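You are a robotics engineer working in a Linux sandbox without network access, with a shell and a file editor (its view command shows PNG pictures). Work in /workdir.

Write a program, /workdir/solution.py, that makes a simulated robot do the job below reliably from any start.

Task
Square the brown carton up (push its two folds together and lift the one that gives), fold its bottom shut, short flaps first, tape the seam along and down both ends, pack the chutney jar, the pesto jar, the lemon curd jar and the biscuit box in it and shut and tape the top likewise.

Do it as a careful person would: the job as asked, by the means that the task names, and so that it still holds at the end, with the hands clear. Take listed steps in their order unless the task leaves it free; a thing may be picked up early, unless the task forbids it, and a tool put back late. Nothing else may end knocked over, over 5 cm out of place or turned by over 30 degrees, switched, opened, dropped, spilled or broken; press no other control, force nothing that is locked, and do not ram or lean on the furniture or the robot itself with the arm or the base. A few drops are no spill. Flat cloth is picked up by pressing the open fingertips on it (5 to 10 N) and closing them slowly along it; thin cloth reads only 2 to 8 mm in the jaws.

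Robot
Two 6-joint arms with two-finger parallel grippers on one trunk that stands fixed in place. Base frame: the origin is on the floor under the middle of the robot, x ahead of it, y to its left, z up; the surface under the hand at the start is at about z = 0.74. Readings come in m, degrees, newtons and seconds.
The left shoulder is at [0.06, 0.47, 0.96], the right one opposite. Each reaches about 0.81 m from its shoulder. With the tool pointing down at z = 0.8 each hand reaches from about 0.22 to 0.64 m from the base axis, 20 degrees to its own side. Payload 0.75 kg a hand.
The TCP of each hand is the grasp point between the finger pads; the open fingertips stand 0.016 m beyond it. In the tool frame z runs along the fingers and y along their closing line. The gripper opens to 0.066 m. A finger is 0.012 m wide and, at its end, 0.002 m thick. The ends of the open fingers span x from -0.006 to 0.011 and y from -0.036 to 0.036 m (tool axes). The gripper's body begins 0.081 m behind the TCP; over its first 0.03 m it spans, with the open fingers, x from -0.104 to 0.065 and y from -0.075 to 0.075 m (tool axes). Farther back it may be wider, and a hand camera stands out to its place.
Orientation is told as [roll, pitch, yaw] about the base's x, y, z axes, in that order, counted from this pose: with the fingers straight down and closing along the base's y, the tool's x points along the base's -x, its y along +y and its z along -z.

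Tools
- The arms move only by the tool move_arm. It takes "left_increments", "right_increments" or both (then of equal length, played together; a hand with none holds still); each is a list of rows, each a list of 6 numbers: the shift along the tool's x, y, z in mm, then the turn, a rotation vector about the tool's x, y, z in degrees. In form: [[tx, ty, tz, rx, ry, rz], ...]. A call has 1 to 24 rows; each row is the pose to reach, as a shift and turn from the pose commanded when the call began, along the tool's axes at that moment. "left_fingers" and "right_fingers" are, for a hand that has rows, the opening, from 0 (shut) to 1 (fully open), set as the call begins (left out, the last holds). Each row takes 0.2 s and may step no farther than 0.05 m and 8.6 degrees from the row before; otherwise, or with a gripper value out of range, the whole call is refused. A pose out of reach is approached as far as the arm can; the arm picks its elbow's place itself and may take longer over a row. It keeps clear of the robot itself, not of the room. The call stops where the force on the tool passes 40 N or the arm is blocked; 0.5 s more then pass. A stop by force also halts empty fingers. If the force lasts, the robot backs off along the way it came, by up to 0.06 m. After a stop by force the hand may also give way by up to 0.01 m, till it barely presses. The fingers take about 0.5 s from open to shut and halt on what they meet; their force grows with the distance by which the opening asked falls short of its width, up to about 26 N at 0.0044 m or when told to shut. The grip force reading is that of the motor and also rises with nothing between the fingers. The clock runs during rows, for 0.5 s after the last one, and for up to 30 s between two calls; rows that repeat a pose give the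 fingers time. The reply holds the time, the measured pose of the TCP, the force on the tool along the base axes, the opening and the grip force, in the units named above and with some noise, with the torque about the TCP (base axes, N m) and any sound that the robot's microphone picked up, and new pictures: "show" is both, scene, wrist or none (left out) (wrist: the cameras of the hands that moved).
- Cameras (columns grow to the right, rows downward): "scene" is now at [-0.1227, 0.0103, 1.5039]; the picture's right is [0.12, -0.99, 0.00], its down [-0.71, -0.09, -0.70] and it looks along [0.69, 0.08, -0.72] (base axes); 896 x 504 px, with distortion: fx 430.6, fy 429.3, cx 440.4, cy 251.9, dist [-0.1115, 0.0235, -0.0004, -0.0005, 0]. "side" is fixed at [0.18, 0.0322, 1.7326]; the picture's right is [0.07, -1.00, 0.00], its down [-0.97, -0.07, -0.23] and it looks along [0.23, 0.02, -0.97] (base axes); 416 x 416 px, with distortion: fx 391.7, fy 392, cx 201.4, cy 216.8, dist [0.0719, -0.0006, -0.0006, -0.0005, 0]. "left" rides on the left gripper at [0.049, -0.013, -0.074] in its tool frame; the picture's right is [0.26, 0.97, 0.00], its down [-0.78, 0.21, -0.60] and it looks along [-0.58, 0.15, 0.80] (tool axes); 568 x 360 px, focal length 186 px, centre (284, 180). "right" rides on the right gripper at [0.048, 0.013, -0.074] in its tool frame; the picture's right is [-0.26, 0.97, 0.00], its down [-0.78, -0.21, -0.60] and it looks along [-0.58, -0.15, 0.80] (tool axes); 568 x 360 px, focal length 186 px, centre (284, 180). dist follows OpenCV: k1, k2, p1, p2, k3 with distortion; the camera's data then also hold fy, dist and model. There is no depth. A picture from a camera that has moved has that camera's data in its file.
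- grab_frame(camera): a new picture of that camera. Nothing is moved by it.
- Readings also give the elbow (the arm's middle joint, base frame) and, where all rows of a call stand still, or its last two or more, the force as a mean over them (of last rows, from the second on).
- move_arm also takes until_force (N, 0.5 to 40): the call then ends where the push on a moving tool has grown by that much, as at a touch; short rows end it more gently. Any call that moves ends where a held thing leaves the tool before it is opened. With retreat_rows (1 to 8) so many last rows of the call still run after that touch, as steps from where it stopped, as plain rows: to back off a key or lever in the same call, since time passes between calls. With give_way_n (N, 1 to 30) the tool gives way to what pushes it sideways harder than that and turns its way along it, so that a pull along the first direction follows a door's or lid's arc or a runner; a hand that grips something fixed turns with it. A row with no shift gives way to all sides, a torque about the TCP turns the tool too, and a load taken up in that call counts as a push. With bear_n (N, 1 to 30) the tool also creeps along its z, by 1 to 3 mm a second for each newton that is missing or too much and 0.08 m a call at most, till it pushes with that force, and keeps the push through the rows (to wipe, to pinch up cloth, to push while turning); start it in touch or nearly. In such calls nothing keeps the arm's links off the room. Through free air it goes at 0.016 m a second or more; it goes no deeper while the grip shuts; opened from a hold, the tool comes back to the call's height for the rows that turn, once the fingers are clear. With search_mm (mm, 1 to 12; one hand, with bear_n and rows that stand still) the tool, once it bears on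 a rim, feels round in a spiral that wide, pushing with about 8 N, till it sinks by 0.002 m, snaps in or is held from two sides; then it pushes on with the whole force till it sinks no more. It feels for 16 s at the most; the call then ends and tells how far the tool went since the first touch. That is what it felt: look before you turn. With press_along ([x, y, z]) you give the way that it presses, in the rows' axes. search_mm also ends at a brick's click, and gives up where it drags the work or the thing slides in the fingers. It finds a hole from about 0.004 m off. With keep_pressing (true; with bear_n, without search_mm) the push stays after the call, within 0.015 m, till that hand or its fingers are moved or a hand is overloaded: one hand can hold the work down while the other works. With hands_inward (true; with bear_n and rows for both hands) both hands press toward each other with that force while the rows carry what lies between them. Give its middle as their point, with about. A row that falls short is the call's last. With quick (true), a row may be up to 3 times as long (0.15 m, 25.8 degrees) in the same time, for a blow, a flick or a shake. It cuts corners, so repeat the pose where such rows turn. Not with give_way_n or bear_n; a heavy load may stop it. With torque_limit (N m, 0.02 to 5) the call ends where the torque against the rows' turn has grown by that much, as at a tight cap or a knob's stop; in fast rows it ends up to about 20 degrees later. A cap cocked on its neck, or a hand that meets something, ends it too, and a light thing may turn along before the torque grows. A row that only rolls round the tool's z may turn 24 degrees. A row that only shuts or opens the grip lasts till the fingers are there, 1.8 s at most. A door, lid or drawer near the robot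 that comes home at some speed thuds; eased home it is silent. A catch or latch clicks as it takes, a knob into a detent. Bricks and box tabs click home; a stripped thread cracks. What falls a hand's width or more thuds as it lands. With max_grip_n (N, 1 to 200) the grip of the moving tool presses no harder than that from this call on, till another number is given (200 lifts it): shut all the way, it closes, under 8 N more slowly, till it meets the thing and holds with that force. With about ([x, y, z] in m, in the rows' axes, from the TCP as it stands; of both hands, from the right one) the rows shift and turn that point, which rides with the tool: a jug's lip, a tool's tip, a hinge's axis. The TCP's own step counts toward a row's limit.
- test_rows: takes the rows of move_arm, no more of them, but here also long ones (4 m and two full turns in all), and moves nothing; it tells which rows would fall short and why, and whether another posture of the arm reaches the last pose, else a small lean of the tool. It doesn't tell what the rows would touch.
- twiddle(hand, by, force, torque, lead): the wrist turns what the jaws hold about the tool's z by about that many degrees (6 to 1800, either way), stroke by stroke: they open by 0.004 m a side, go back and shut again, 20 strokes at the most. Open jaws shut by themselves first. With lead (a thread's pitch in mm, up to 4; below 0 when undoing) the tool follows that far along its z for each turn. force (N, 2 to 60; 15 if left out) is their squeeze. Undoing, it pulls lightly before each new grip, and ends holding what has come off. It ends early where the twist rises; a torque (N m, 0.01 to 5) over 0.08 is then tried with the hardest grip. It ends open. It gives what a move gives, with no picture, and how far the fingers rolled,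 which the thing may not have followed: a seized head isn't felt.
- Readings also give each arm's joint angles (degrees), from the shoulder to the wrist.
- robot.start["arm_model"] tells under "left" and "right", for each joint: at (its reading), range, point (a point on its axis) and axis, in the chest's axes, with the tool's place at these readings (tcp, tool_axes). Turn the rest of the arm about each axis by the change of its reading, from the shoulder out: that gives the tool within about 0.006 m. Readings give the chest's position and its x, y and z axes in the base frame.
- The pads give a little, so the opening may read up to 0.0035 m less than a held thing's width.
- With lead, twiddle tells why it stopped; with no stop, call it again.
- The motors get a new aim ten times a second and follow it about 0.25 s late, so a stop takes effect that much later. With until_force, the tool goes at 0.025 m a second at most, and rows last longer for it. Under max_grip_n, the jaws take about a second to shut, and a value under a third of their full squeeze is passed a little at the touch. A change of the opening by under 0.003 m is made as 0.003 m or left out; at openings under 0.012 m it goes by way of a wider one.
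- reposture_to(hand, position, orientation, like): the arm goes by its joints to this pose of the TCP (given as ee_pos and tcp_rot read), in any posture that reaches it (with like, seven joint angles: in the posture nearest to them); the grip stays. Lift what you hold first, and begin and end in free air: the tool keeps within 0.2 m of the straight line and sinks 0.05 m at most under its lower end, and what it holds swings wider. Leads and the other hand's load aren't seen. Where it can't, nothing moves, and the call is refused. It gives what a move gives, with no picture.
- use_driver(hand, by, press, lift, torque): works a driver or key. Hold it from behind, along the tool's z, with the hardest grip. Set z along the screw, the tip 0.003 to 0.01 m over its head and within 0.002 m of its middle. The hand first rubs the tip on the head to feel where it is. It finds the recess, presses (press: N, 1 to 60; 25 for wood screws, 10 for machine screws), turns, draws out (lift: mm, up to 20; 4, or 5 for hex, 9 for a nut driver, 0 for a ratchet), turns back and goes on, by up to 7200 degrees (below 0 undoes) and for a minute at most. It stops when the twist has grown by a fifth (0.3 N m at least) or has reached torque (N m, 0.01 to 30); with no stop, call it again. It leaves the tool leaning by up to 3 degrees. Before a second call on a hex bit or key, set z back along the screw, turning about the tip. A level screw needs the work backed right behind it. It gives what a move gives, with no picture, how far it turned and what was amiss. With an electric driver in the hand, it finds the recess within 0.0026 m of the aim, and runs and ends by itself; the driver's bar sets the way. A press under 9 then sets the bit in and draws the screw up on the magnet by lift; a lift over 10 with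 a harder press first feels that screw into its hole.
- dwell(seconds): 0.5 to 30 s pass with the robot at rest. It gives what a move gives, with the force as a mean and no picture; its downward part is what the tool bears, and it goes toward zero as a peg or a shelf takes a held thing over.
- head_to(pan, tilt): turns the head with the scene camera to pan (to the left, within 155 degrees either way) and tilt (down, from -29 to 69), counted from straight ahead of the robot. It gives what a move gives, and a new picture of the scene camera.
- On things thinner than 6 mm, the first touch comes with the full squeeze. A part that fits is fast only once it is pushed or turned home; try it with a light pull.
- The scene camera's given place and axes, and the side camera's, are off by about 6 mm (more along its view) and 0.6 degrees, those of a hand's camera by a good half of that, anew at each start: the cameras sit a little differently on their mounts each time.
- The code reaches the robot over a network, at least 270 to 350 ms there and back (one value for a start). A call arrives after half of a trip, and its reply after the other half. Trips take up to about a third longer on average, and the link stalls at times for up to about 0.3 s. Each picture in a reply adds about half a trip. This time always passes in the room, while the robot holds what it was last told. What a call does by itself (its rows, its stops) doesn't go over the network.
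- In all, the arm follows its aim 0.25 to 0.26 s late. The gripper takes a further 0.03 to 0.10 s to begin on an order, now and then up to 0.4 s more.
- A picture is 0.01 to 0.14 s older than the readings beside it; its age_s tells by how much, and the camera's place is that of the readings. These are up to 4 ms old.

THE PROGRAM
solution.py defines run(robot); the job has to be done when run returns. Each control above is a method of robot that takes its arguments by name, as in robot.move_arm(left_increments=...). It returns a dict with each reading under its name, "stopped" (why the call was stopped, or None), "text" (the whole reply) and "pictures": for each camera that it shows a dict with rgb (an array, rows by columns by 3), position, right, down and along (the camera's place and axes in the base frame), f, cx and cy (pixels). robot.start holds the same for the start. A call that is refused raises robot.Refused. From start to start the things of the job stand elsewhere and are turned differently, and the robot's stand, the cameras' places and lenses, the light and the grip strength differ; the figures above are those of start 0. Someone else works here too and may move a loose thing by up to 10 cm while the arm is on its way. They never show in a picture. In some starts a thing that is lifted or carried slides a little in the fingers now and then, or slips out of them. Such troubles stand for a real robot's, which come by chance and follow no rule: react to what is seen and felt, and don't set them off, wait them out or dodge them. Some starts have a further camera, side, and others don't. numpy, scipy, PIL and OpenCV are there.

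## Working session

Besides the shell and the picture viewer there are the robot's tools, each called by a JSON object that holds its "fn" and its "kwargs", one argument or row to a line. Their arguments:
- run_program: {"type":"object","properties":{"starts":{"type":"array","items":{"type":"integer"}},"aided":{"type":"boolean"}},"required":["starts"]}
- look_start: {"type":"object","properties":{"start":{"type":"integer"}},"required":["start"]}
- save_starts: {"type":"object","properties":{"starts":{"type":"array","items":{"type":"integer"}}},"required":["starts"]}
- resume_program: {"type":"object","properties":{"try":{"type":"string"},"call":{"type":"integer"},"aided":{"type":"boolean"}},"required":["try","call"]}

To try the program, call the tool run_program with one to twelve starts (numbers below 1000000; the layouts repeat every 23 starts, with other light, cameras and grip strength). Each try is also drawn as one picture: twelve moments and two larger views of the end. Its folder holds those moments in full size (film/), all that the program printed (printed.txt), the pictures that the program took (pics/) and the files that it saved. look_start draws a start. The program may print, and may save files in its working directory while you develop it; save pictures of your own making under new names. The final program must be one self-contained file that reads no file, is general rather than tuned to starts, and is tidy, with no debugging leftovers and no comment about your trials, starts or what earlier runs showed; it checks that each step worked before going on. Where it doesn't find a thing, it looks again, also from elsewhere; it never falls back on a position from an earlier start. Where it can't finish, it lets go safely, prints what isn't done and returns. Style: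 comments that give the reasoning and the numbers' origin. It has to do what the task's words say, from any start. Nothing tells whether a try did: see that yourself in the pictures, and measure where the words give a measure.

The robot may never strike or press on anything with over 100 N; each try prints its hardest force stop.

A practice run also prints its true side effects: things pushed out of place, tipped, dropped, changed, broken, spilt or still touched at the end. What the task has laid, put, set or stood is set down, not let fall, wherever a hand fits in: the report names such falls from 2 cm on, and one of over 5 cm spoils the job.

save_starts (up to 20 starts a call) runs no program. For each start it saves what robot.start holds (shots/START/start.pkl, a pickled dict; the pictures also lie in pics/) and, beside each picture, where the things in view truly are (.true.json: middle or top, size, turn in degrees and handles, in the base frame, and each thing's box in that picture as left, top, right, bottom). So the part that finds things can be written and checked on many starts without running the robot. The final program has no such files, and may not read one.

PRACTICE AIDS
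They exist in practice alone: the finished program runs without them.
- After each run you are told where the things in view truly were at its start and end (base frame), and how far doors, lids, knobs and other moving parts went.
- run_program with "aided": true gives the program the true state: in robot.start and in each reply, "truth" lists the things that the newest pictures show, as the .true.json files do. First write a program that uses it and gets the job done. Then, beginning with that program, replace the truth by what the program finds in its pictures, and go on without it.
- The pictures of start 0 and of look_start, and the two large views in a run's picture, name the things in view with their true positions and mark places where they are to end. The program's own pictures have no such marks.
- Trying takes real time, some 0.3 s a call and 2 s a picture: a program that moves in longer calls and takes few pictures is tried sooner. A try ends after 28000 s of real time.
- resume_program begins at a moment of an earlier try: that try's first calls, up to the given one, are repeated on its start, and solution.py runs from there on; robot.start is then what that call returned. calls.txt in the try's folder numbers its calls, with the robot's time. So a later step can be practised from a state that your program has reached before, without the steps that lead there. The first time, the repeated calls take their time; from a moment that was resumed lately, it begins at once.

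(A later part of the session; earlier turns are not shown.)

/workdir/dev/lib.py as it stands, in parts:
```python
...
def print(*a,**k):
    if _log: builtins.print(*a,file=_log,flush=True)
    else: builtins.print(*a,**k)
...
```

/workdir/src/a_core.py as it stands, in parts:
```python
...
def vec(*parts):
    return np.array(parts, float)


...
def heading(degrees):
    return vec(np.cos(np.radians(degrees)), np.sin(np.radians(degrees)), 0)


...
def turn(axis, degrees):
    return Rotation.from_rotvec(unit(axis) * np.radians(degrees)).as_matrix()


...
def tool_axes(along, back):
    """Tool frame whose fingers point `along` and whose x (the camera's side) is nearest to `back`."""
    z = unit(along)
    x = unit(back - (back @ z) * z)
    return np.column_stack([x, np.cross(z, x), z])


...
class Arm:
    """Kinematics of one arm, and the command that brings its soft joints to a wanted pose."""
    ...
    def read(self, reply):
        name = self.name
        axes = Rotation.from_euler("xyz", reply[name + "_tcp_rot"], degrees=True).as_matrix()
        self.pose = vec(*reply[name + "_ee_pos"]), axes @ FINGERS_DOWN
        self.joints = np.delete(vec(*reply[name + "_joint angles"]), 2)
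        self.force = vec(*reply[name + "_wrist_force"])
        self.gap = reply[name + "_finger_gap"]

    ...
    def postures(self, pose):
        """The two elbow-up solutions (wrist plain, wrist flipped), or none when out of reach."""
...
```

View /workdir/v/m.png

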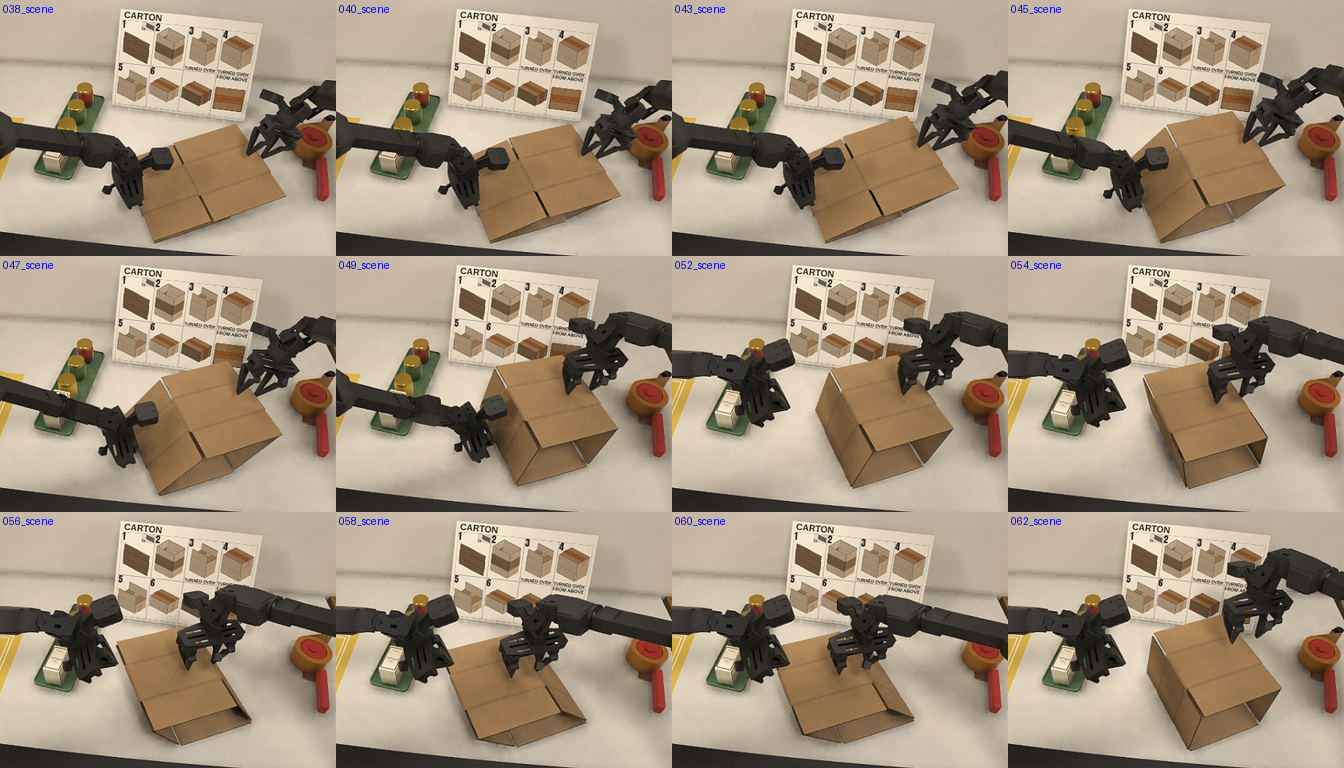

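```bash
cd /workdir && ls -R src dev | head -60 && cat mk.sh L
```

```text
dev:
an1.py
an2.py
an3.py
an4.py
an5.py
cal.py
cam.py
e1.py
e2.py
e3.py
e4.py
e5.py
e6.py
gun0.py
hooks.py
lay.py
lib.py
mont.py
t.py

src:
a_core.py
#!/bin/bash
cd /workdir; cat src/*.py dev/hooks.py "$@" > solution.py; python3 -m py_compile solution.py
#!/bin/bash
d=$(ls -dt /workdir/runs/*/ | head -1); [ -n "$1" ] && d=$(ls -d /workdir/runs/$1*/|head -1); echo $d $(date +%H:%M); cut -c1-${W:-190} $d/log.txt
```

```bash
cd /workdir && cat src/a_core.py
```

```text
import warnings

import cv2
import numpy as np
from scipy import ndimage, optimize
from scipy.spatial.transform import Rotation

warnings.filterwarnings("ignore", message="Gimbal lock")


class Failed(Exception):
    """A step did not work and cannot be repeated to any purpose."""


# ----------------------------------------------------------------------------
# Geometry.  A pose is a pair (position, rotation matrix) in the base frame.
# ----------------------------------------------------------------------------
X, Y, Z = np.eye(3)
FINGERS_DOWN = np.diag([-1.0, 1.0, -1.0])


def vec(*parts):
    return np.array(parts, float)


def unit(v):
    return np.asarray(v, float) / np.linalg.norm(v)


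def flat(v):
    return np.asarray(v, float) * (1, 1, 0)


def heading(degrees):
    return vec(np.cos(np.radians(degrees)), np.sin(np.radians(degrees)), 0)


def bearing(v):
    return float(np.degrees(np.arctan2(v[1], v[0])))


def wrap(degrees, period=360):
    return (degrees + period / 2) % period - period / 2


def turn(axis, degrees):
    return Rotation.from_rotvec(unit(axis) * np.radians(degrees)).as_matrix()


def rotvec(matrix):
    return np.degrees(Rotation.from_matrix(matrix).as_rotvec())


def tool_axes(along, back):
    """Tool frame whose fingers point `along` and whose x (the camera's side) is nearest to `back`."""
    z = unit(along)
    x = unit(back - (back @ z) * z)
    return np.column_stack([x, np.cross(z, x), z])


def leaning(toward, tilt):
    """Fingers `tilt` degrees up from straight down toward a level direction, camera below."""
    s, c = np.sin(np.radians(tilt)), np.cos(np.radians(tilt))
    return tool_axes(toward * s - Z * c, -toward * c - Z * s)


TIP = 0.016  # the fingertips stand this far beyond the TCP


def tips_at(point, axes):
    return point - axes[:, 2] * TIP, axes


# ----------------------------------------------------------------------------
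# The arms.  Link lengths and joint ranges are those of robot.start["arm_model"].
# ----------------------------------------------------------------------------
UPPER_ARM = vec(0.05955, 0, 0.3)
FOREARM, HAND = 0.3, 0.1998
RANGES = np.array([[-175, 175], [-104, 70], [2, 178], [-175, 175], [-105, 126], [-175, 175]], float)
STIFFNESS = vec(84, 265, 240, 64, 120, 20)  # N m / rad, from the force readings while pressing


class Arm:
    """Kinematics of one arm, and the command that brings its soft joints to a wanted pose."""

    def __init__(self, name):
        self.name = name
        self.sign = 1 if name == "right" else -1
        self.shoulder = vec(0.06, -0.47 * self.sign, 0.96)

    def read(self, reply):
        name = self.name
        axes = Rotation.from_euler("xyz", reply[name + "_tcp_rot"], degrees=True).as_matrix()
        self.pose = vec(*reply[name + "_ee_pos"]), axes @ FINGERS_DOWN
        self.joints = np.delete(vec(*reply[name + "_joint angles"]), 2)
        self.force = vec(*reply[name + "_wrist_force"])
        self.gap = reply[name + "_finger_gap"]

    def take_stock(self):
        """After a stop the robot's command is the measured pose."""
        self.goal = self.sent = self.pose
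        self.goal_joints = self.joints
        self.lean = np.zeros(6)
        self.trim = np.zeros(6)
        self.push = np.zeros(3)

    def chain(self, q):
        """Elbow, wrist and tool pose at these joint angles."""
        axes = turn(Z, self.sign * q[0]) @ turn(Y, q[1])
        elbow = self.shoulder + axes @ UPPER_ARM
        axes = axes @ turn(Y, q[2] - 90)
        wrist = elbow + axes[:, 0] * FOREARM
        axes = axes @ turn(X, self.sign * q[3]) @ turn(Y, q[4]) @ turn(X, self.sign * q[5])
        return elbow, wrist, (wrist + axes[:, 0] * HAND, axes[:, ::-1] * (-1, 1, 1))

    def postures(self, pose):
        """The two elbow-up solutions (wrist plain, wrist flipped), or none when out of reach."""
        position, axes = pose
        wrist = position - axes[:, 2] * HAND - self.shoulder
        upper, span, out = np.linalg.norm(UPPER_ARM), np.linalg.norm(wrist), np.hypot(*wrist[:2])
        cosine = (upper ** 2 + span ** 2 - FOREARM ** 2) / (2 * upper * span)
        if abs(cosine) > 1:
            return []
        rise = np.arctan2(wrist[2], out) + np.arccos(cosine)
        slope = np.degrees(np.arctan2(wrist[2] - upper * np.sin(rise), out - upper * np.cos(rise)))
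        shoulder = 90 - np.degrees(rise + np.arctan2(UPPER_ARM[0], UPPER_ARM[2]))
        forearm = turn(Z, bearing(wrist)) @ turn(Y, -slope)
        a, b, c = Rotation.from_matrix(forearm.T @ (axes * (-1, 1, 1))[:, ::-1]).as_euler("XYX", degrees=True)
        arm = self.sign * bearing(wrist), shoulder, 90 - slope - shoulder
        return [vec(*arm, self.sign * a, b, self.sign * c),
                vec(*arm, wrap(self.sign * a + 180), -b, wrap(self.sign * c + 180))]

    def nearest(self, pose, q):
        """The posture that a continuous motion from q takes; rolls may run past their ranges."""
        found = [q + wrap(p - q) for p in self.postures(pose)]
        return min(found, key=lambda p: np.abs(p - q).sum()) if found else None

    def aim(self, pose, fade=True):
        """Make `pose` the goal and return the command for it: goal plus sag plus friction lag."""
        q = self.nearest(pose, self.goal_joints)
        if q is None or room(q) < 0:
            raise Failed(f"the {self.name} arm cannot reach {np.round(pose[0], 3)}")
        self.lean = np.clip(self.lean + (q - self.goal_joints) / 0.2, -1, 1)
        if fade:  # a correction only holds near the place where it was measured
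            self.trim = self.trim * np.exp(-np.linalg.norm(pose[0] - self.goal[0]) / 0.15)
        self.goal, self.goal_joints = pose, q
        # Fitted to the joint readings in free air: gravity pulls shoulder and elbow down, and a moving
        # joint trails by its friction, which in the shoulder grows with the hand's lever (degrees).
        lever = np.linalg.norm(flat(pose[0] - pose[1][:, 2] * HAND * 0.6 - self.shoulder))
        sag = vec(0, 2.75 * lever - 0.25, 0.5, 0, 0, 0)
        friction = vec(0.15, 1.8 * lever - 0.05, 0.53, 0.2, 0.22, 0.22)
        give = self.give(q, self.push) if self.push.any() else 0
        return self.chain(np.clip(q - sag + self.lean * friction + self.trim + give, *RANGES.T))[2]

    def give(self, q, force):
        """By how many degrees the joints must be sent past q to press with this force at the fingertips."""
        tips = [pose[0] + pose[1][:, 2] * TIP for *_, pose in map(self.chain, [q, *(q + np.eye(6) * 0.1)])]
        return np.degrees((tips[1:] - tips[0]) @ force / np.radians(0.1) / STIFFNESS)

    @property
    def lag(self):
        """How far the tool has stayed behind its goal: about 2 mm in free air, more against a thing."""
        return self.goal[0] - self.pose[0]

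    @property
    def tips(self):
        return self.pose[0] + self.pose[1][:, 2] * TIP

    def shifted(self, by):
        return self.goal[0] + by, self.goal[1]


def room(q):
    """Degrees left to the nearest joint limit."""
    return float(np.minimum(q - RANGES[:, 0], RANGES[:, 1] - q).min())


def between(start, end, count):
    swing = Rotation.from_matrix(start[1].T @ end[1]).as_rotvec()
    return [(start[0] + (end[0] - start[0]) * t, start[1] @ Rotation.from_rotvec(swing * t).as_matrix())
            for t in np.arange(1, count + 1) / count]


def increment(base, pose):
    return [*map(float, base[1].T @ (pose[0] - base[0]) * 1000), *map(float, rotvec(base[1].T @ pose[1]))]


class Body:
    """Both arms, moved by poses in the base frame."""

    def __init__(self, robot):
        self.robot = robot
        self.left, self.right = self.arms = Arm("left"), Arm("right")
        for arm in self.arms:
            arm.read(robot.start)
            arm.take_stock()

    def call(self, name, **arguments):
        reply = getattr(self.robot, name)(**arguments)
        if "left_ee_pos" in reply:
            for arm in self.arms:
                arm.read(reply)
        return reply

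    def reposture(self, arm, q):
        """Go to these joint angles by the robot's own planner, which also makes the command known."""
        arm.goal_joints, arm.lean, arm.trim = q, np.zeros(6), np.zeros(6)
        position, axes = arm.sent = arm.aim(arm.chain(q)[2])
        self.call("reposture_to", hand=arm.name, position=position.tolist(), like=np.insert(q, 2, 0).tolist(),
                  orientation=Rotation.from_matrix(axes @ FINGERS_DOWN).as_euler("xyz", degrees=True).tolist())

    def move(self, paths, step=0.03, swing=6.0, fingers=None, rest=0, **options):
        """Play {arm: pose or list of poses} together.  Returns why the robot stopped, or None.

        step (m) and swing (degrees) limit a row of 0.2 s; rest adds rows that stand still.
        """
        fingers = fingers or {}
        paths = {arm: [path] if isinstance(path, tuple) else list(path) for arm, path in paths.items()}
        for arm in fingers:
            paths.setdefault(arm, [arm.goal])
        rows = {arm: [] for arm in paths}
        for i in range(max(map(len, paths.values()))):
            ends = {arm: path[min(i, len(path) - 1)] for arm, path in paths.items()}
            count = max(max(np.linalg.norm(end[0] - arm.goal[0]) / step,
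                            np.linalg.norm(rotvec(arm.goal[1].T @ end[1])) / swing) for arm, end in ends.items())
            for arm, end in ends.items():
                rows[arm] += [arm.aim(pose) for pose in between(arm.goal, end, max(1, int(np.ceil(count - 1e-6))))]
        return self.send({arm: poses + poses[-1:] * rest for arm, poses in rows.items()}, fingers, **options)

    def send(self, rows, fingers=None, **options):
        for first in range(0, len(next(iter(rows.values()))), 24):
            arguments = dict(options)
            for arm, poses in rows.items():
                batch = poses[first:first + 24]
                arguments[arm.name + "_increments"] = [increment(arm.sent, pose) for pose in batch]
                arm.sent = batch[-1]
                if fingers and arm in fingers and first == 0:
                    arguments[arm.name + "_fingers"] = float(fingers[arm])
            stopped = self.call("move_arm", **arguments)["stopped"]
            if stopped:
                for arm in rows:
                    arm.take_stock()
                return stopped
        return None

    def settle(self, *arms):
        """In free air: take out what the readings show to be left of the error."""
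        rows = {}
        for arm in arms:
            error = arm.goal_joints - arm.nearest(arm.pose, arm.goal_joints)
            error[3:] *= abs(arm.goal_joints[4]) > 12  # a straight wrist's rolls are ill-defined
            lean = np.clip(arm.lean + error / 0.2, -1, 1)
            arm.lean, arm.trim = lean, np.clip(arm.trim + 0.8 * error, -2.5, 2.5)
            rows[arm] = [arm.aim(arm.goal)]
        return self.send(rows)

    def place(self, paths, **options):
        """Move through free air and settle."""
        return self.move(paths, **options) or self.settle(*paths)

    def grip(self, fingers, **options):
        return self.move({}, fingers=fingers, rest=3, **options)

    def travel(self, targets, **options):
        """Go by the joints to {arm: joint angles}; the caller sees to it that the way is free."""
        count = max(np.max(np.abs(q - arm.goal_joints) / (3.5, 3, 4, 5, 4, 6)) for arm, q in targets.items())
        shares = np.linspace(0, 1, int(count) + 2)[1:]
        return self.move({arm: [arm.chain(arm.goal_joints + (q - arm.goal_joints) * t)[2] for t in shares]
                          for arm, q in targets.items()}, step=0.045, swing=7.5, **options)

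    def feel(self, ways, reach, lag=0.004, step=0.004):
        """Advance {arm: direction} in steps till each arm trails by `lag`, so touches something.

        The force readings carry up to 15 N of friction, while the pose readings are steady.
        Returns the arms that touched within `reach`.
        """
        ways, touched = dict(ways), []
        for _ in range(int(np.ceil(reach / step))):
            stopped = self.move({arm: arm.shifted(way * step) for arm, way in ways.items()})
            for arm in [arm for arm, way in ways.items() if stopped or arm.lag @ way > lag]:
                touched.append(arm)
                del ways[arm]
            if not ways:
                break
        return touched
```

```bash
cd /workdir && cat dev/hooks.py dev/e6.py dev/gun0.py dev/mont.py dev/cam.py
```

```text
# ======================= development hooks =======================
import builtins,pickle,os,glob,time as _time
np.set_printoptions(precision=4, suppress=True, linewidth=200)
_log=open('log.txt','a') if os.path.exists('.link') else None
def log(*a):
    builtins.print(*a,file=_log,flush=True) if _log else builtins.print(*a)
A=vec
_Body=Body
class Body(_Body):
    def __init__(s,robot,resume=None):
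        _Body.__init__(s,robot); s.n=0; s.T={}; s.hist={}; s.note(robot.start); s.extra={}
        if resume:
            run,n=resume; H=pickle.load(open(glob.glob('/workdir/runs/%s*/hist.pkl'%run)[0],'rb'))
            s.n=n; s.hist={k:v for k,v in H.items() if k<=n}; st=pickle.loads(H[n])
            for a in s.arms:
                if n and 'left_ee_pos' in robot.start: a.__dict__.update({k:v for k,v in st[a.name].items() if k not in('pose','joints','force','gap')})
                else: a.__dict__.update(st[a.name])
            s.T=st['T']; s.extra=st['extra']
        else:
            for a in s.arms: s.reposture(a,a.joints)
    def note(s,r):
        for t in r.get('truth') or []: s.T[t['name']]=dict(t,at=s.n)
        if r.get('stopped'): log('STOPPED',s.n,r['stopped'][:110])
        ex=[l for l in r['text'].split('\n') if l and not l.startswith(('left_','right_','chest','head pan','time_s','taken','left joints allow','right joints allow','stops so far','stopped in'))]
        if ex: log('  [%d]'%s.n,' | '.join(ex))
    def call(s,name,**k):
        r=_Body.call(s,name,**k); s.n+=1; s.note(r)
        if name=='move_arm' and not r['stopped']:
            with open('stiff.pkl','ab') as f: pickle.dump([(a.name,a.nearest(a.sent,a.goal_joints),a.joints,a.force,r[a.name+'_moment']) for a in s.arms],f)
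        return r
    def mark(s,tag=''):
        s.hist[s.n]=pickle.dumps(dict(left=s.left.__dict__,right=s.right.__dict__,T=s.T,extra=s.extra)); pickle.dump(s.hist,open('hist.pkl','wb')); log('== MARK',tag,s.n)
    def grab(s,*cams):
        for c in cams: r=s.call('grab_frame',camera=c)
        return r['pictures'][cams[-1]]
    def st(s,tag='',arms=None):
        log(tag,'#%d'%s.n,*['%s tip%s lag%s F%s g%.4f'%(a.name[0],a.tips.round(3),(a.lag*1000).round(0),a.force.round(0),a.gap) for a in arms or s.arms])
    def ang(s,tag='',cam='scene'):
        if cam: s.grab(cam)
        o=[]
        for n,t in sorted(s.T.items()):
            if 'now' in t and t['at']>=s.n-1: o.append('%s=%.0f'%(''.join(w[0] for w in n.split()[2:]) if 'flap' not in n else n.split()[2][:2]+n.split()[3][0].upper(),t['now']))
        c=s.T.get('brown carton',{})
        log(tag,'#%d'%s.n,' '.join(o),'| c',c.get('centre'),c.get('yaw'),c.get('tilt'),'' if c.get('at',0)>=s.n-1 else 'old')
    def repo(s,arm,pose,flip=0):
        q=arm.postures(pose)[flip]; arm.goal_joints=q; arm.lean*=0; arm.trim*=0; p,R=arm.sent=arm.aim(pose)
        return s.call('reposture_to',hand=arm.name,position=list(map(float,p)),orientation=list(map(float,Rotation.from_matrix(R@FINGERS_DOWN).as_euler('xyz',degrees=True))),like=list(map(float,np.insert(q,2,0))))
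def flat_frame(T):
    i=T['brown carton inside']; u=heading(i['yaw']); v=np.cross(Z,u)
    o=A(*i['top'])+v*.0445; o[2]=.74
    return o,u,v
def cframe(b):
    c=b.T['brown carton']; u=heading(c['yaw']); return A(*c['centre'][:2],.74),u,np.cross(Z,u)
def run(robot):
    b=Body(robot,resume=('024',9)); L,R=b.arms
    o,u,v=cframe(b); Apt=o-u*.1; B=o+u*.1; C=o+u*.25
    def hook(tip,tilt):
        s,c=np.sin(np.radians(tilt)),np.cos(np.radians(tilt)); ax=tool_axes(-u*s-Z*c,-v); up=-u*c+Z*s
        return tips_at(tip+up*.034,ax)
    b.move({L:tips_at(Apt-u*.025+Z*.06,leaning(u,15)),R:hook(C+u*.025+Z*.06,35)},fingers={L:0,R:1})
    b.place({L:tips_at(Apt-u*.016+Z*.016,leaning(u,15)),R:hook(C+u*.016+Z*.018,35)})
    b.feel({L:-Z,R:-Z},.03,lag=.003,step=.003); b.st('down')
    b.move({a:(a.goal[0]+Z*(a.pose[0][2]-a.goal[0][2]+(.008 if a is R else -.004)),a.goal[1]) for a in b.arms}); b.settle(R); b.st('up')
    b.feel({R:-u},.07,lag=.007,step=.008); b.st('in'); b.mark()
    R.goal=(R.pose[0],R.goal[1]); R.push=-u*5
    b.move({R:R.shifted(Z*.04-u*.003)},step=.01); b.st('lift'); b.ang()
    for f in (8,12,16,20):
        R.push=-u*f; b.move({R:R.goal},rest=2); b.st(f,[R]); b.ang()
        if b.T['brown carton left wall']['now']>5: break
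    else: return
    R.push=-u*4; b.move({R:R.goal})
    b.mark(); o,u,v=cframe(b); B=o+u*.1
    lt=L.tips
    def at(a,r,tilt,dz=0,s=0):
        t=np.radians(a); return hook(B+u*s+r*(np.cos(t)*u+Z*np.sin(t))+Z*(.006+dz),tilt)
    R.push=-u*2
    for a,r,t,s,tl in((35,.145,35,0,15),(50,.14,35,.0,25),(65,.135,25,.03,38),(80,.128,8,.07,42)):
        b.move({R:at(a,r,t,s=s),L:tips_at(lt+u*s+Z*(.008 if a>40 else 0),leaning(u,tl))},step=.012); b.st(a); b.ang()
    b.mark(); R.push*=0
    b.move({L:L.shifted(-u*.02+Z*.04)}); b.move({L:L.shifted(-u*.1+Z*.15)}); b.ang('L away')
    for a in (100,120,135,148):
        b.move({R:at(a,.15,4,-.012,s)},step=.012); b.st(a,[R]); b.ang(); b.mark()
    b.move({R:[at(120,.15,4,-.005,s),at(90,.15,4,.01,s),at(90,.15,4,.04,s)]},step=.015); b.ang('released'); b.mark()
    b.call('dwell',seconds=20); b.ang('later')
al=np.radians(47)
eT=A(np.cos(al),0,np.sin(al)); nT=A(0,-1,0); G=np.column_stack([eT,nT,np.cross(eT,nT)])
ROLLER=G@A(.194,-.0325,.013)
def gunpose(P,T,phi):
    zg=np.cross(Z,T); e=-(T*np.cos(np.radians(phi))+Z*np.sin(np.radians(phi))); R=np.column_stack([e,np.cross(zg,e),zg])@G.T
    return P-R@ROLLER,R
def gun(b,cam='side'):
    b.grab(cam); t=b.T.get('red tape gun'); R=b.right
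    d=R.pose[1].T@(A(*t['centre'])-A(*t['handles'][0]))
    log('   gun',t['centre'],t['yaw'],t['tilt'],t['foot_top_z'],'ang %.1f'%np.degrees(np.arctan2(d[2],d[0])),'c in tool',(R.pose[1].T@(t['centre']-R.pose[0])).round(3),'old' if t['at']<b.n else '',{k:v for k,v in t.items() if k not in('name','centre','yaw','tilt','foot_top_z','handles','at','size','box')})
#!/usr/bin/env python3
"""mont.py RUN PATTERN [scale] [cols] [crop l,t,r,b] [slice a:b] -> v/m.png"""
import sys,glob,os
from PIL import Image,ImageDraw
run=sys.argv[1]
if run=='last': run=sorted(glob.glob('/workdir/runs/*'),key=os.path.getmtime)[-1]
elif not os.path.isdir(run): run=glob.glob('/workdir/runs/'+run+'*')[0]
fs=[]
for p in sys.argv[2].split(','): fs+=glob.glob(run+'/pics/*'+p+'*.png') if '/' not in p else glob.glob(run+'/'+p+'*.png')
fs=sorted(set(fs))
sc=float(sys.argv[3]) if len(sys.argv)>3 else 1
cols=int(sys.argv[4]) if len(sys.argv)>4 else 3
crop=tuple(map(int,sys.argv[5].split(','))) if len(sys.argv)>5 and sys.argv[5]!='-' else None
if len(sys.argv)>6: fs=eval('fs['+sys.argv[6]+']')
ims=[]
for f in fs:
    im=Image.open(f).convert('RGB')
    if crop and ('scene' in f or 'film' in f or len(sys.argv[2].split(','))==1): im=im.crop(crop)
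    im=im.resize((int(im.width*sc),int(im.height*sc)),Image.LANCZOS); ImageDraw.Draw(im).text((3,3),os.path.basename(f)[:-4],fill=(0,0,255)); ims.append(im)
w=max(i.width for i in ims);h=max(i.height for i in ims)
W=Image.new('RGB',(w*min(cols,len(ims)),h*((len(ims)+cols-1)//cols)))
for k,i in enumerate(ims): W.paste(i,(k%cols*w,k//cols*h))
W.save('/workdir/v/m.png'); print(run,len(ims),W.size)
import json,numpy as np,cv2
def load(f):
    c=json.load(open(f[:-4]+'.json')); c={k:(np.array(v) if isinstance(v,list) else v) for k,v in c.items()}
    c['rgb']=cv2.imread(f)[:,:,::-1].copy(); return c
def K(c): return np.array([[c['f'],0,c['cx']],[0,c.get('fy',c['f']),c['cy']],[0,0,1.]])
def Rm(c): return np.array([c['right'],c['down'],c['along']])
def proj(c,P):
    X=(np.atleast_2d(P)-c['position'])@Rm(c).T
    return cv2.projectPoints(X,np.zeros(3),np.zeros(3),K(c),np.array(c.get('dist',[0.]*5),float))[0].reshape(-1,2)
def ray(c,px):
    n=cv2.undistortPoints(np.array(px,float).reshape(-1,1,2),K(c),np.array(c.get('dist',[0.]*5),float)).reshape(-1,2)
    return np.c_[n,np.ones(len(n))]@Rm(c)
def onz(c,px,z):
    d=ray(c,px); return c['position']+d*((z-c['position'][2])/d[:,2])[:,None]
def ortho(c,o,ex,ey,n,m,s):
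    j,i=np.meshgrid(np.arange(n)-n/2,np.arange(m)-m/2)
    P=o+j[...,None]*s*ex-i[...,None]*s*ey
    uv=proj(c,P.reshape(-1,3)).reshape(m,n,2).astype(np.float32)
    return cv2.remap(c['rgb'],uv[...,0],uv[...,1],cv2.INTER_CUBIC)
```

```bash
cd /workdir && ./L 025; ls runs/025*/ runs/025*/film; cat shots/0/pics/*scene*.true.json | head -c 6000
```

```text
/workdir/runs/025_start0/ 01:04
down #18 l tip[0.347 0.008 0.742] lag[ 1.  1. -4.] F[-5.  8.  9.] g0.0000 r tip[ 0.475 -0.322  0.764] lag[ 1.  0. -4.] F[-16.  -4.  20.] g0.0640
up #20 l tip[0.347 0.008 0.743] lag[ 2.  1. -4.] F[-3.  4. 12.] g0.0000 r tip[ 0.476 -0.321  0.772] lag[-0. -1. -1.] F[ 8.  2. -5.] g0.0659
in #25 l tip[0.348 0.007 0.743] lag[ 1.  2. -4.] F[-1.  3.  7.] g0.0000 r tip[ 0.465 -0.293  0.772] lag[-4.  8. -1.] F[ 9. -2. -4.] g0.0659
== MARK  25
lift #26 l tip[0.348 0.007 0.743] lag[ 1.  2. -4.] F[-1.  3.  7.] g0.0000 r tip[ 0.466 -0.289  0.814] lag[-2. -0. -1.] F[ 2. -4. -5.] g0.0659
 #27 baB=0 baT=0 bw=178 frB=0 frT=0 leB=0 leT=0 lw=2 | c [0.384, -0.085, 0.753] -69.0 7 
8 #28 r tip[ 0.466 -0.289  0.816] lag[-2. -1. -4.] F[ 7. -6. -4.] g0.0659
 #29 baB=0 baT=0 bw=178 frB=0 frT=0 leB=0 leT=0 lw=2 | c [0.384, -0.085, 0.754] -68.0 7 
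12 #30 r tip[ 0.466 -0.288  0.818] lag[-2. -1. -5.] F[ 3. -9. -2.] g0.0659
 #31 baB=0 baT=0 bw=178 frB=0 frT=0 leB=0 leT=0 lw=2 | c [0.384, -0.085, 0.755] -68.0 7 
16 #32 r tip[ 0.466 -0.286  0.818] lag[-2. -3. -6.] F[  5. -11.  -2.] g0.0659
 #33 baB=0 baT=0 bw=161 frB=0 frT=0 leB=0 leT=0 lw=19 riB=0 | c [0.385, -0.085, 0.743] -68.0 1 
== MARK  34
35 #35 l tip[0.347 0.01  0.743] lag[ 1. -3. -0.] F[-1.  2. -4.] g0.0000 r tip[ 0.465 -0.277  0.851] lag[-8. 15. -2.] F[ 2. -6. -4.] g0.0659
 #36 baB=0 baT=0 bw=168 frB=0 frT=0 leB=0 leT=0 lw=12 riB=0 | c [0.384, -0.081, 0.757] -68.0 9 
50 #37 l tip[0.347 0.013 0.744] lag[ 1. -6.  6.] F[ 4. -4. -5.] g0.0000 r tip[ 0.452 -0.242  0.877] lag[-6.  6. -4.] F[ 6. -3. -2.] g0.0659
 #38 baB=0 baT=0 bw=132 frB=0 frT=0 leB=0 leT=0 lw=48 riB=-0 | c [0.384, -0.08, 0.743] -68.0 1 
STOPPED 39 stopped in row 3 (left hand): the force on the tool passed its limit at 48 N (the readings are from after the 
65 #39 l tip[ 0.354 -0.001  0.746] lag[0. 0. 0.] F[-0. -1. -1.] g0.0000 r tip[ 0.459 -0.247  0.888] lag[0. 0. 0.] F[ 2. -1.  1.] g0.0659
 #40 baB=0 baT=-0 bw=131 frB=0 frT=0 leB=0 leT=0 lw=49 riB=-0 | c [0.394, -0.094, 0.749] -67.0 2 
80 #41 l tip[ 0.381 -0.051  0.752] lag[-7. -7. -2.] F[-7. 12.  4.] g0.0000 r tip[ 0.457 -0.237  0.895] lag[-12.   6. -18.] F[-3. -7. 13.] g0.0659
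 #42 baB=0 baT=-0 bw=98 frB=1 frT=0 leB=0 leT=0 lw=82 riB=-0 | c [0.419, -0.145, 0.748] -67.0 3 
== MARK  42
L away #45 baB=0 baT=0 bw=101 frB=0 frT=0 leB=0 leT=0 lw=79 riB=-0 | c [0.419, -0.145, 0.742] -67.0 0 
100 #46 r tip[ 0.427 -0.181  0.893] lag[-1. -6. -9.] F[-4. -4.  3.] g0.0659
 #47 baB=0 baT=0 bw=77 frB=2 frT=0 leB=0 leT=0 lw=103 riB=-0 | c [0.419, -0.145, 0.743] -67.0 1 
== MARK  47
120 #48 r tip[ 0.407 -0.136  0.873] lag[ 1. -6. -7.] F[-4. -6.  2.] g0.0659
 #49 baB=0 baT=0 bw=56 frB=2 frT=0 leB=0 leT=0 lw=124 riB=-0 riT=-0 rw=124 | c [0.418, -0.144, 0.743] -66.0 2 
== MARK  49
135 #50 r tip[ 0.398 -0.11   0.853] lag[ -2.  -3. -11.] F[-6. -9.  8.] g0.0659
 #51 baB=0 baT=0 bw=45 frB=1 frT=0 leB=0 lw=135 riB=-0 riT=-0 rw=135 | c [0.414, -0.14, 0.742] -65.0 0 
== MARK  51
148 #52 r tip[ 0.405 -0.091  0.853] lag[-16.  -1. -37.] F[ -9. -15.  30.] g0.0659
 #53 baB=0 baT=0 bw=45 frB=1 frT=0 leB=0 lw=135 riB=-0 riT=-0 rw=135 | c [0.42, -0.121, 0.742] -66.0 0 
== MARK  53
released #55 baB=0 baT=0 bw=92 frB=1 frT=0 leB=0 leT=0 lw=88 riB=0 riT=0 rw=88 | c [0.404, -0.138, 0.742] -64.0 0 
== MARK  55
later #57 baB=0 baT=0 bw=92 frB=1 frT=0 leB=0 leT=0 lw=88 riB=0 | c [0.404, -0.138, 0.742] -64.0 0 
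runs/025_start0/:
calls.txt
film
film.png
hist.pkl
log.txt
pics
printed.txt
solution.py
stiff.pkl

runs/025_start0/film:
00_0s.png
01_12s.png
02_20s.png
03_37s.png
04_39s.png
05_43s.png
06_49s.png
07_53s.png
08_60s.png
09_66s.png
10_91s.png
11_92s.png
{"time_s": 0.0, "things": [{"name": "brown carton", "centre": [0.358, 0.006, 0.742], "size": [0.2, 0.101, 0.004], "yaw": -72.0, "tilt": 0, "foot_top_z": [0.74, 0.743]}, {"name": "chutney jar", "centre": [0.684, 0.192, 0.778], "size": [0.052, 0.052, 0.069], "yaw": 73.0, "tilt": 0, "foot_top_z": [0.744, 0.813], "box": [395, 203, 417, 236]}, {"name": "brown carton inside", "top": [0.316, -0.008, 0.818], "size": [0.188, 0.138], "yaw": -72.0}, {"name": "pesto jar", "centre": [0.605, 0.204, 0.778], "size": [0.052, 0.052, 0.069], "yaw": 82.0, "tilt": 0, "foot_top_z": [0.744, 0.813], "box": [385, 224, 408, 258]}, {"name": "lemon curd jar", "centre": [0.526, 0.217, 0.778], "size": [0.052, 0.052, 0.069], "yaw": 91.0, "tilt": 0, "foot_top_z": [0.744, 0.813], "box": [372, 246, 397, 281]}, {"name": "biscuit box", "centre": [0.447, 0.229, 0.774], "size": [0.045, 0.085, 0.06], "yaw": 81.0, "tilt": 0, "foot_top_z": [0.744, 0.804], "box": [353, 267, 390, 316]}, {"name": "brown carton back bottom flap", "centre": [0.319, -0.164, 0.751], "handles": [[0.3, -0.204, 0.751]], "moves": "turns", "axis": [0.3, -0.95, 0.0], "pivot": [0.355, -0.153, 0.751], "now": 0.0, "shut_open": [90.0, 0.0], "box": [503, 341, 610, 394]}, {"name": "brown carton back wall", "centre": [0.404, -0.137, 0.751], "moves": "turns", "axis": [-0.95, -0.3, 0.0], "pivot": [0.434, -0.232, 0.749], "now": 178.0, "shut_open": [90.0, 0.0], "box": [488, 302, 596, 360]}, {"name": "brown carton front bottom flap", "centre": [0.274, -0.021, 0.742], "handles": [[0.235, 0.001, 0.742]], "moves":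 "turns", "axis": [-0.3, 0.95, 0.0], "pivot": [0.31, -0.01, 0.742], "now": 0.0, "shut_open": [90.0, 0.0], "box": [430, 360, 538, 407]}, {"name": "brown carton left bottom flap", "centre": [0.27, 0.004, 0.748], "handles": [[0.249, -0.028, 0.749]], "moves": "turns", "axis": [0.3, -0.95, 0.03], "pivot": [0.306, 0.015, 0.748], "now": 0.0, "shut_open": [90.0, 0.0], "box": [429, 357, 512, 406]}, {"name": "brown carton left wall", "centre": [0.351, 0.03, 0.748], "moves": "turns", "axis": [-0.95, -0.3, 0.0], "pivot": [0.373, -0.042, 0.749], "now": 2.0, "shut_open": [90.0, 0.0], "box": [419, 319, 502, 373]}, {"name": "brown carton back top flap", "centre": [0.488, -0.11, 0.751], "handles": [[0.517, -0.101, 0.751]], "moves": "turns", "axis": [-0.3, 0.95, 0.0], "pivot": [0.452, -0.122, 0.751], "now": 0.0, "shut_open": [90.0, 0.0], "box": [481, 278, 574, 317]}, {"name": "brown carton front top flap", "centre": [0.443, 0.033, 0.742], "handles": [[0.471, 0.042, 0.742]], "moves": "turns", "axis": [0.3, -0.95, 0.0], "pivot": [0.406, 0.021, 0.742], "now": 0.0, "shut_open": [90.0, 0.0], "box": [415, 292, 490, 329]}, {"name": "brown carton left top flap", "centre": [0.432, 0.055, 0.748], "handles": [[0.46, 0.064, 0.748]], "moves": "turns", "axis": [-0.3, 0.95, -0.03], "pivot": [0.395, 0.044, 0.748], "now": 0.0, "shut_open": [90.0, 0.0], "box": [415, 292, 487, 332]}, {"name": "pantry tray", "centre": [0.558, 0.212, 0.746], "size": [0.11, 0.34, 0.012], "yaw": 81.0, "tilt": 0, "foot_top_z": [0.74, 0.752], "box": [342, 214, 431, 326]}]}
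```

View /workdir/start0/pics/000_scene.png

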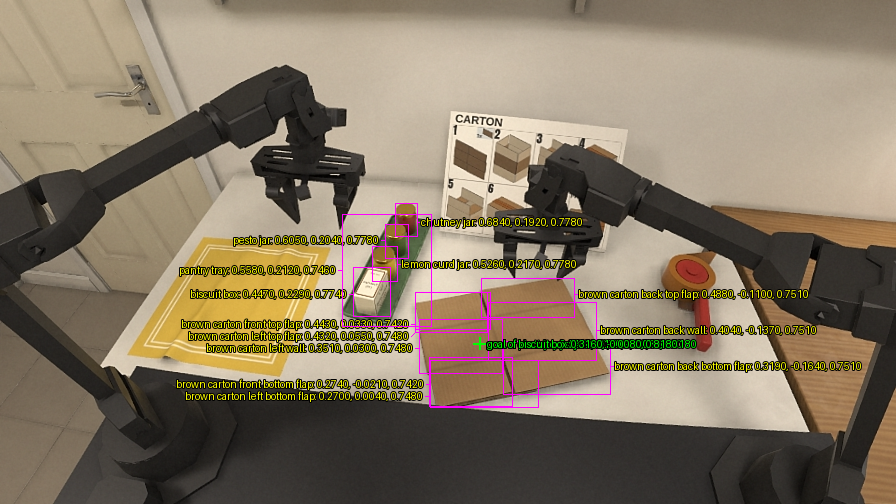

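View /workdir/runs/025_start0/film/11_92s.png

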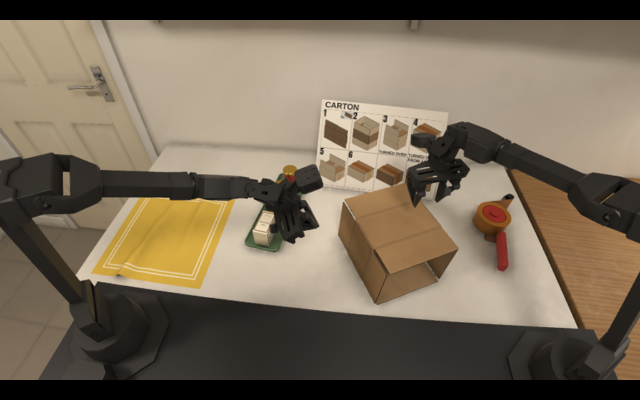

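```bash
cd /workdir && ls v; cat runs/025*/printed.txt | tail -60
```

```text
a.png
all0.png
all1.png
all2.png
all3.png
b.png
c.png
m.png
```

```bash
cd /workdir
cat dev/t.py | head -30; cat > /tmp/ik.py <<'E'
exec(open('/workdir/src/a_core.py').read())
np.set_printoptions(precision=1,suppress=True,linewidth=200)
R=Arm('right');L=Arm('left')
o=vec(.404,-.138,.74);u=heading(-64);v=np.cross(Z,u)
H=o-v*.0505+Z*.148
for sg in (1,-1):
  for yawoff in (0,25):
    al=turn(Z,yawoff)@v*np.cos(.35)-Z*np.sin(.35)
    print(sg,yawoff,R.postures((H-v*.05+Z*.008,tool_axes(al,u*sg))))
  for vf in (-90,90):
    vv=heading(vf);uu=np.cross(vv,Z)
    print('  end',vf,R.postures((vec(.37,-.12,.965)+vv*.073,tool_axes(-Z,uu*sg))))
E
python3 /tmp/ik.py
```

```text
import sys; sys.path.insert(0,'/workdir')
exec(open('/workdir/solution.py').read())
o,u,v=A(.358,.006,.74),heading(-72),heading(18)
R=Arm('right')
for phi in (55,65,75,85):
  for s in (0,.08):
    print(phi,s,[q.round(0) for q in R.postures(gunpose(o-u*.025+v*(.02-s)+Z*.011,-v,phi))])
print([q.round(0) for q in R.postures(gunpose(A(.42,-.12,.74),heading(170),60))])
1 0 [array([  67.6,   10.6,  148.1, -130.4,   54.9,   72.9]), array([  67.6,   10.6,  148.1,   49.6,  -54.9, -107.1])]
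1 25 [array([ 46.3,   8. , 153.4, 174.4,  51.4, 101. ]), array([ 46.3,   8. , 153.4,  -5.6, -51.4, -79. ])]
  end -90 [array([41.8, 12.9, 91.4,  0. , 75.7, 41.8]), array([  41.8,   12.9,   91.4, -180. ,  -75.7, -138.2])]
  end 90 [array([  53.8,   36. ,   54.6,   -0. ,   89.4, -126.2]), array([  53.8,   36. ,   54.6, -180. ,  -89.4,   53.8])]
-1 0 [array([  67.6,   10.6,  148.1, -130.4,   54.9, -107.1]), array([ 67.6,  10.6, 148.1,  49.6, -54.9,  72.9])]
-1 25 [array([ 46.3,   8. , 153.4, 174.4,  51.4, -79. ]), array([ 46.3,   8. , 153.4,  -5.6, -51.4, 101. ])]
  end -90 [array([  41.8,   12.9,   91.4,    0. ,   75.7, -138.2]), array([  41.8,   12.9,   91.4, -180. ,  -75.7,   41.8])]
  end 90 [array([53.8, 36. , 54.6,  0. , 89.4, 53.8]), array([  53.8,   36. ,   54.6, -180. ,  -89.4, -126.2])]
```

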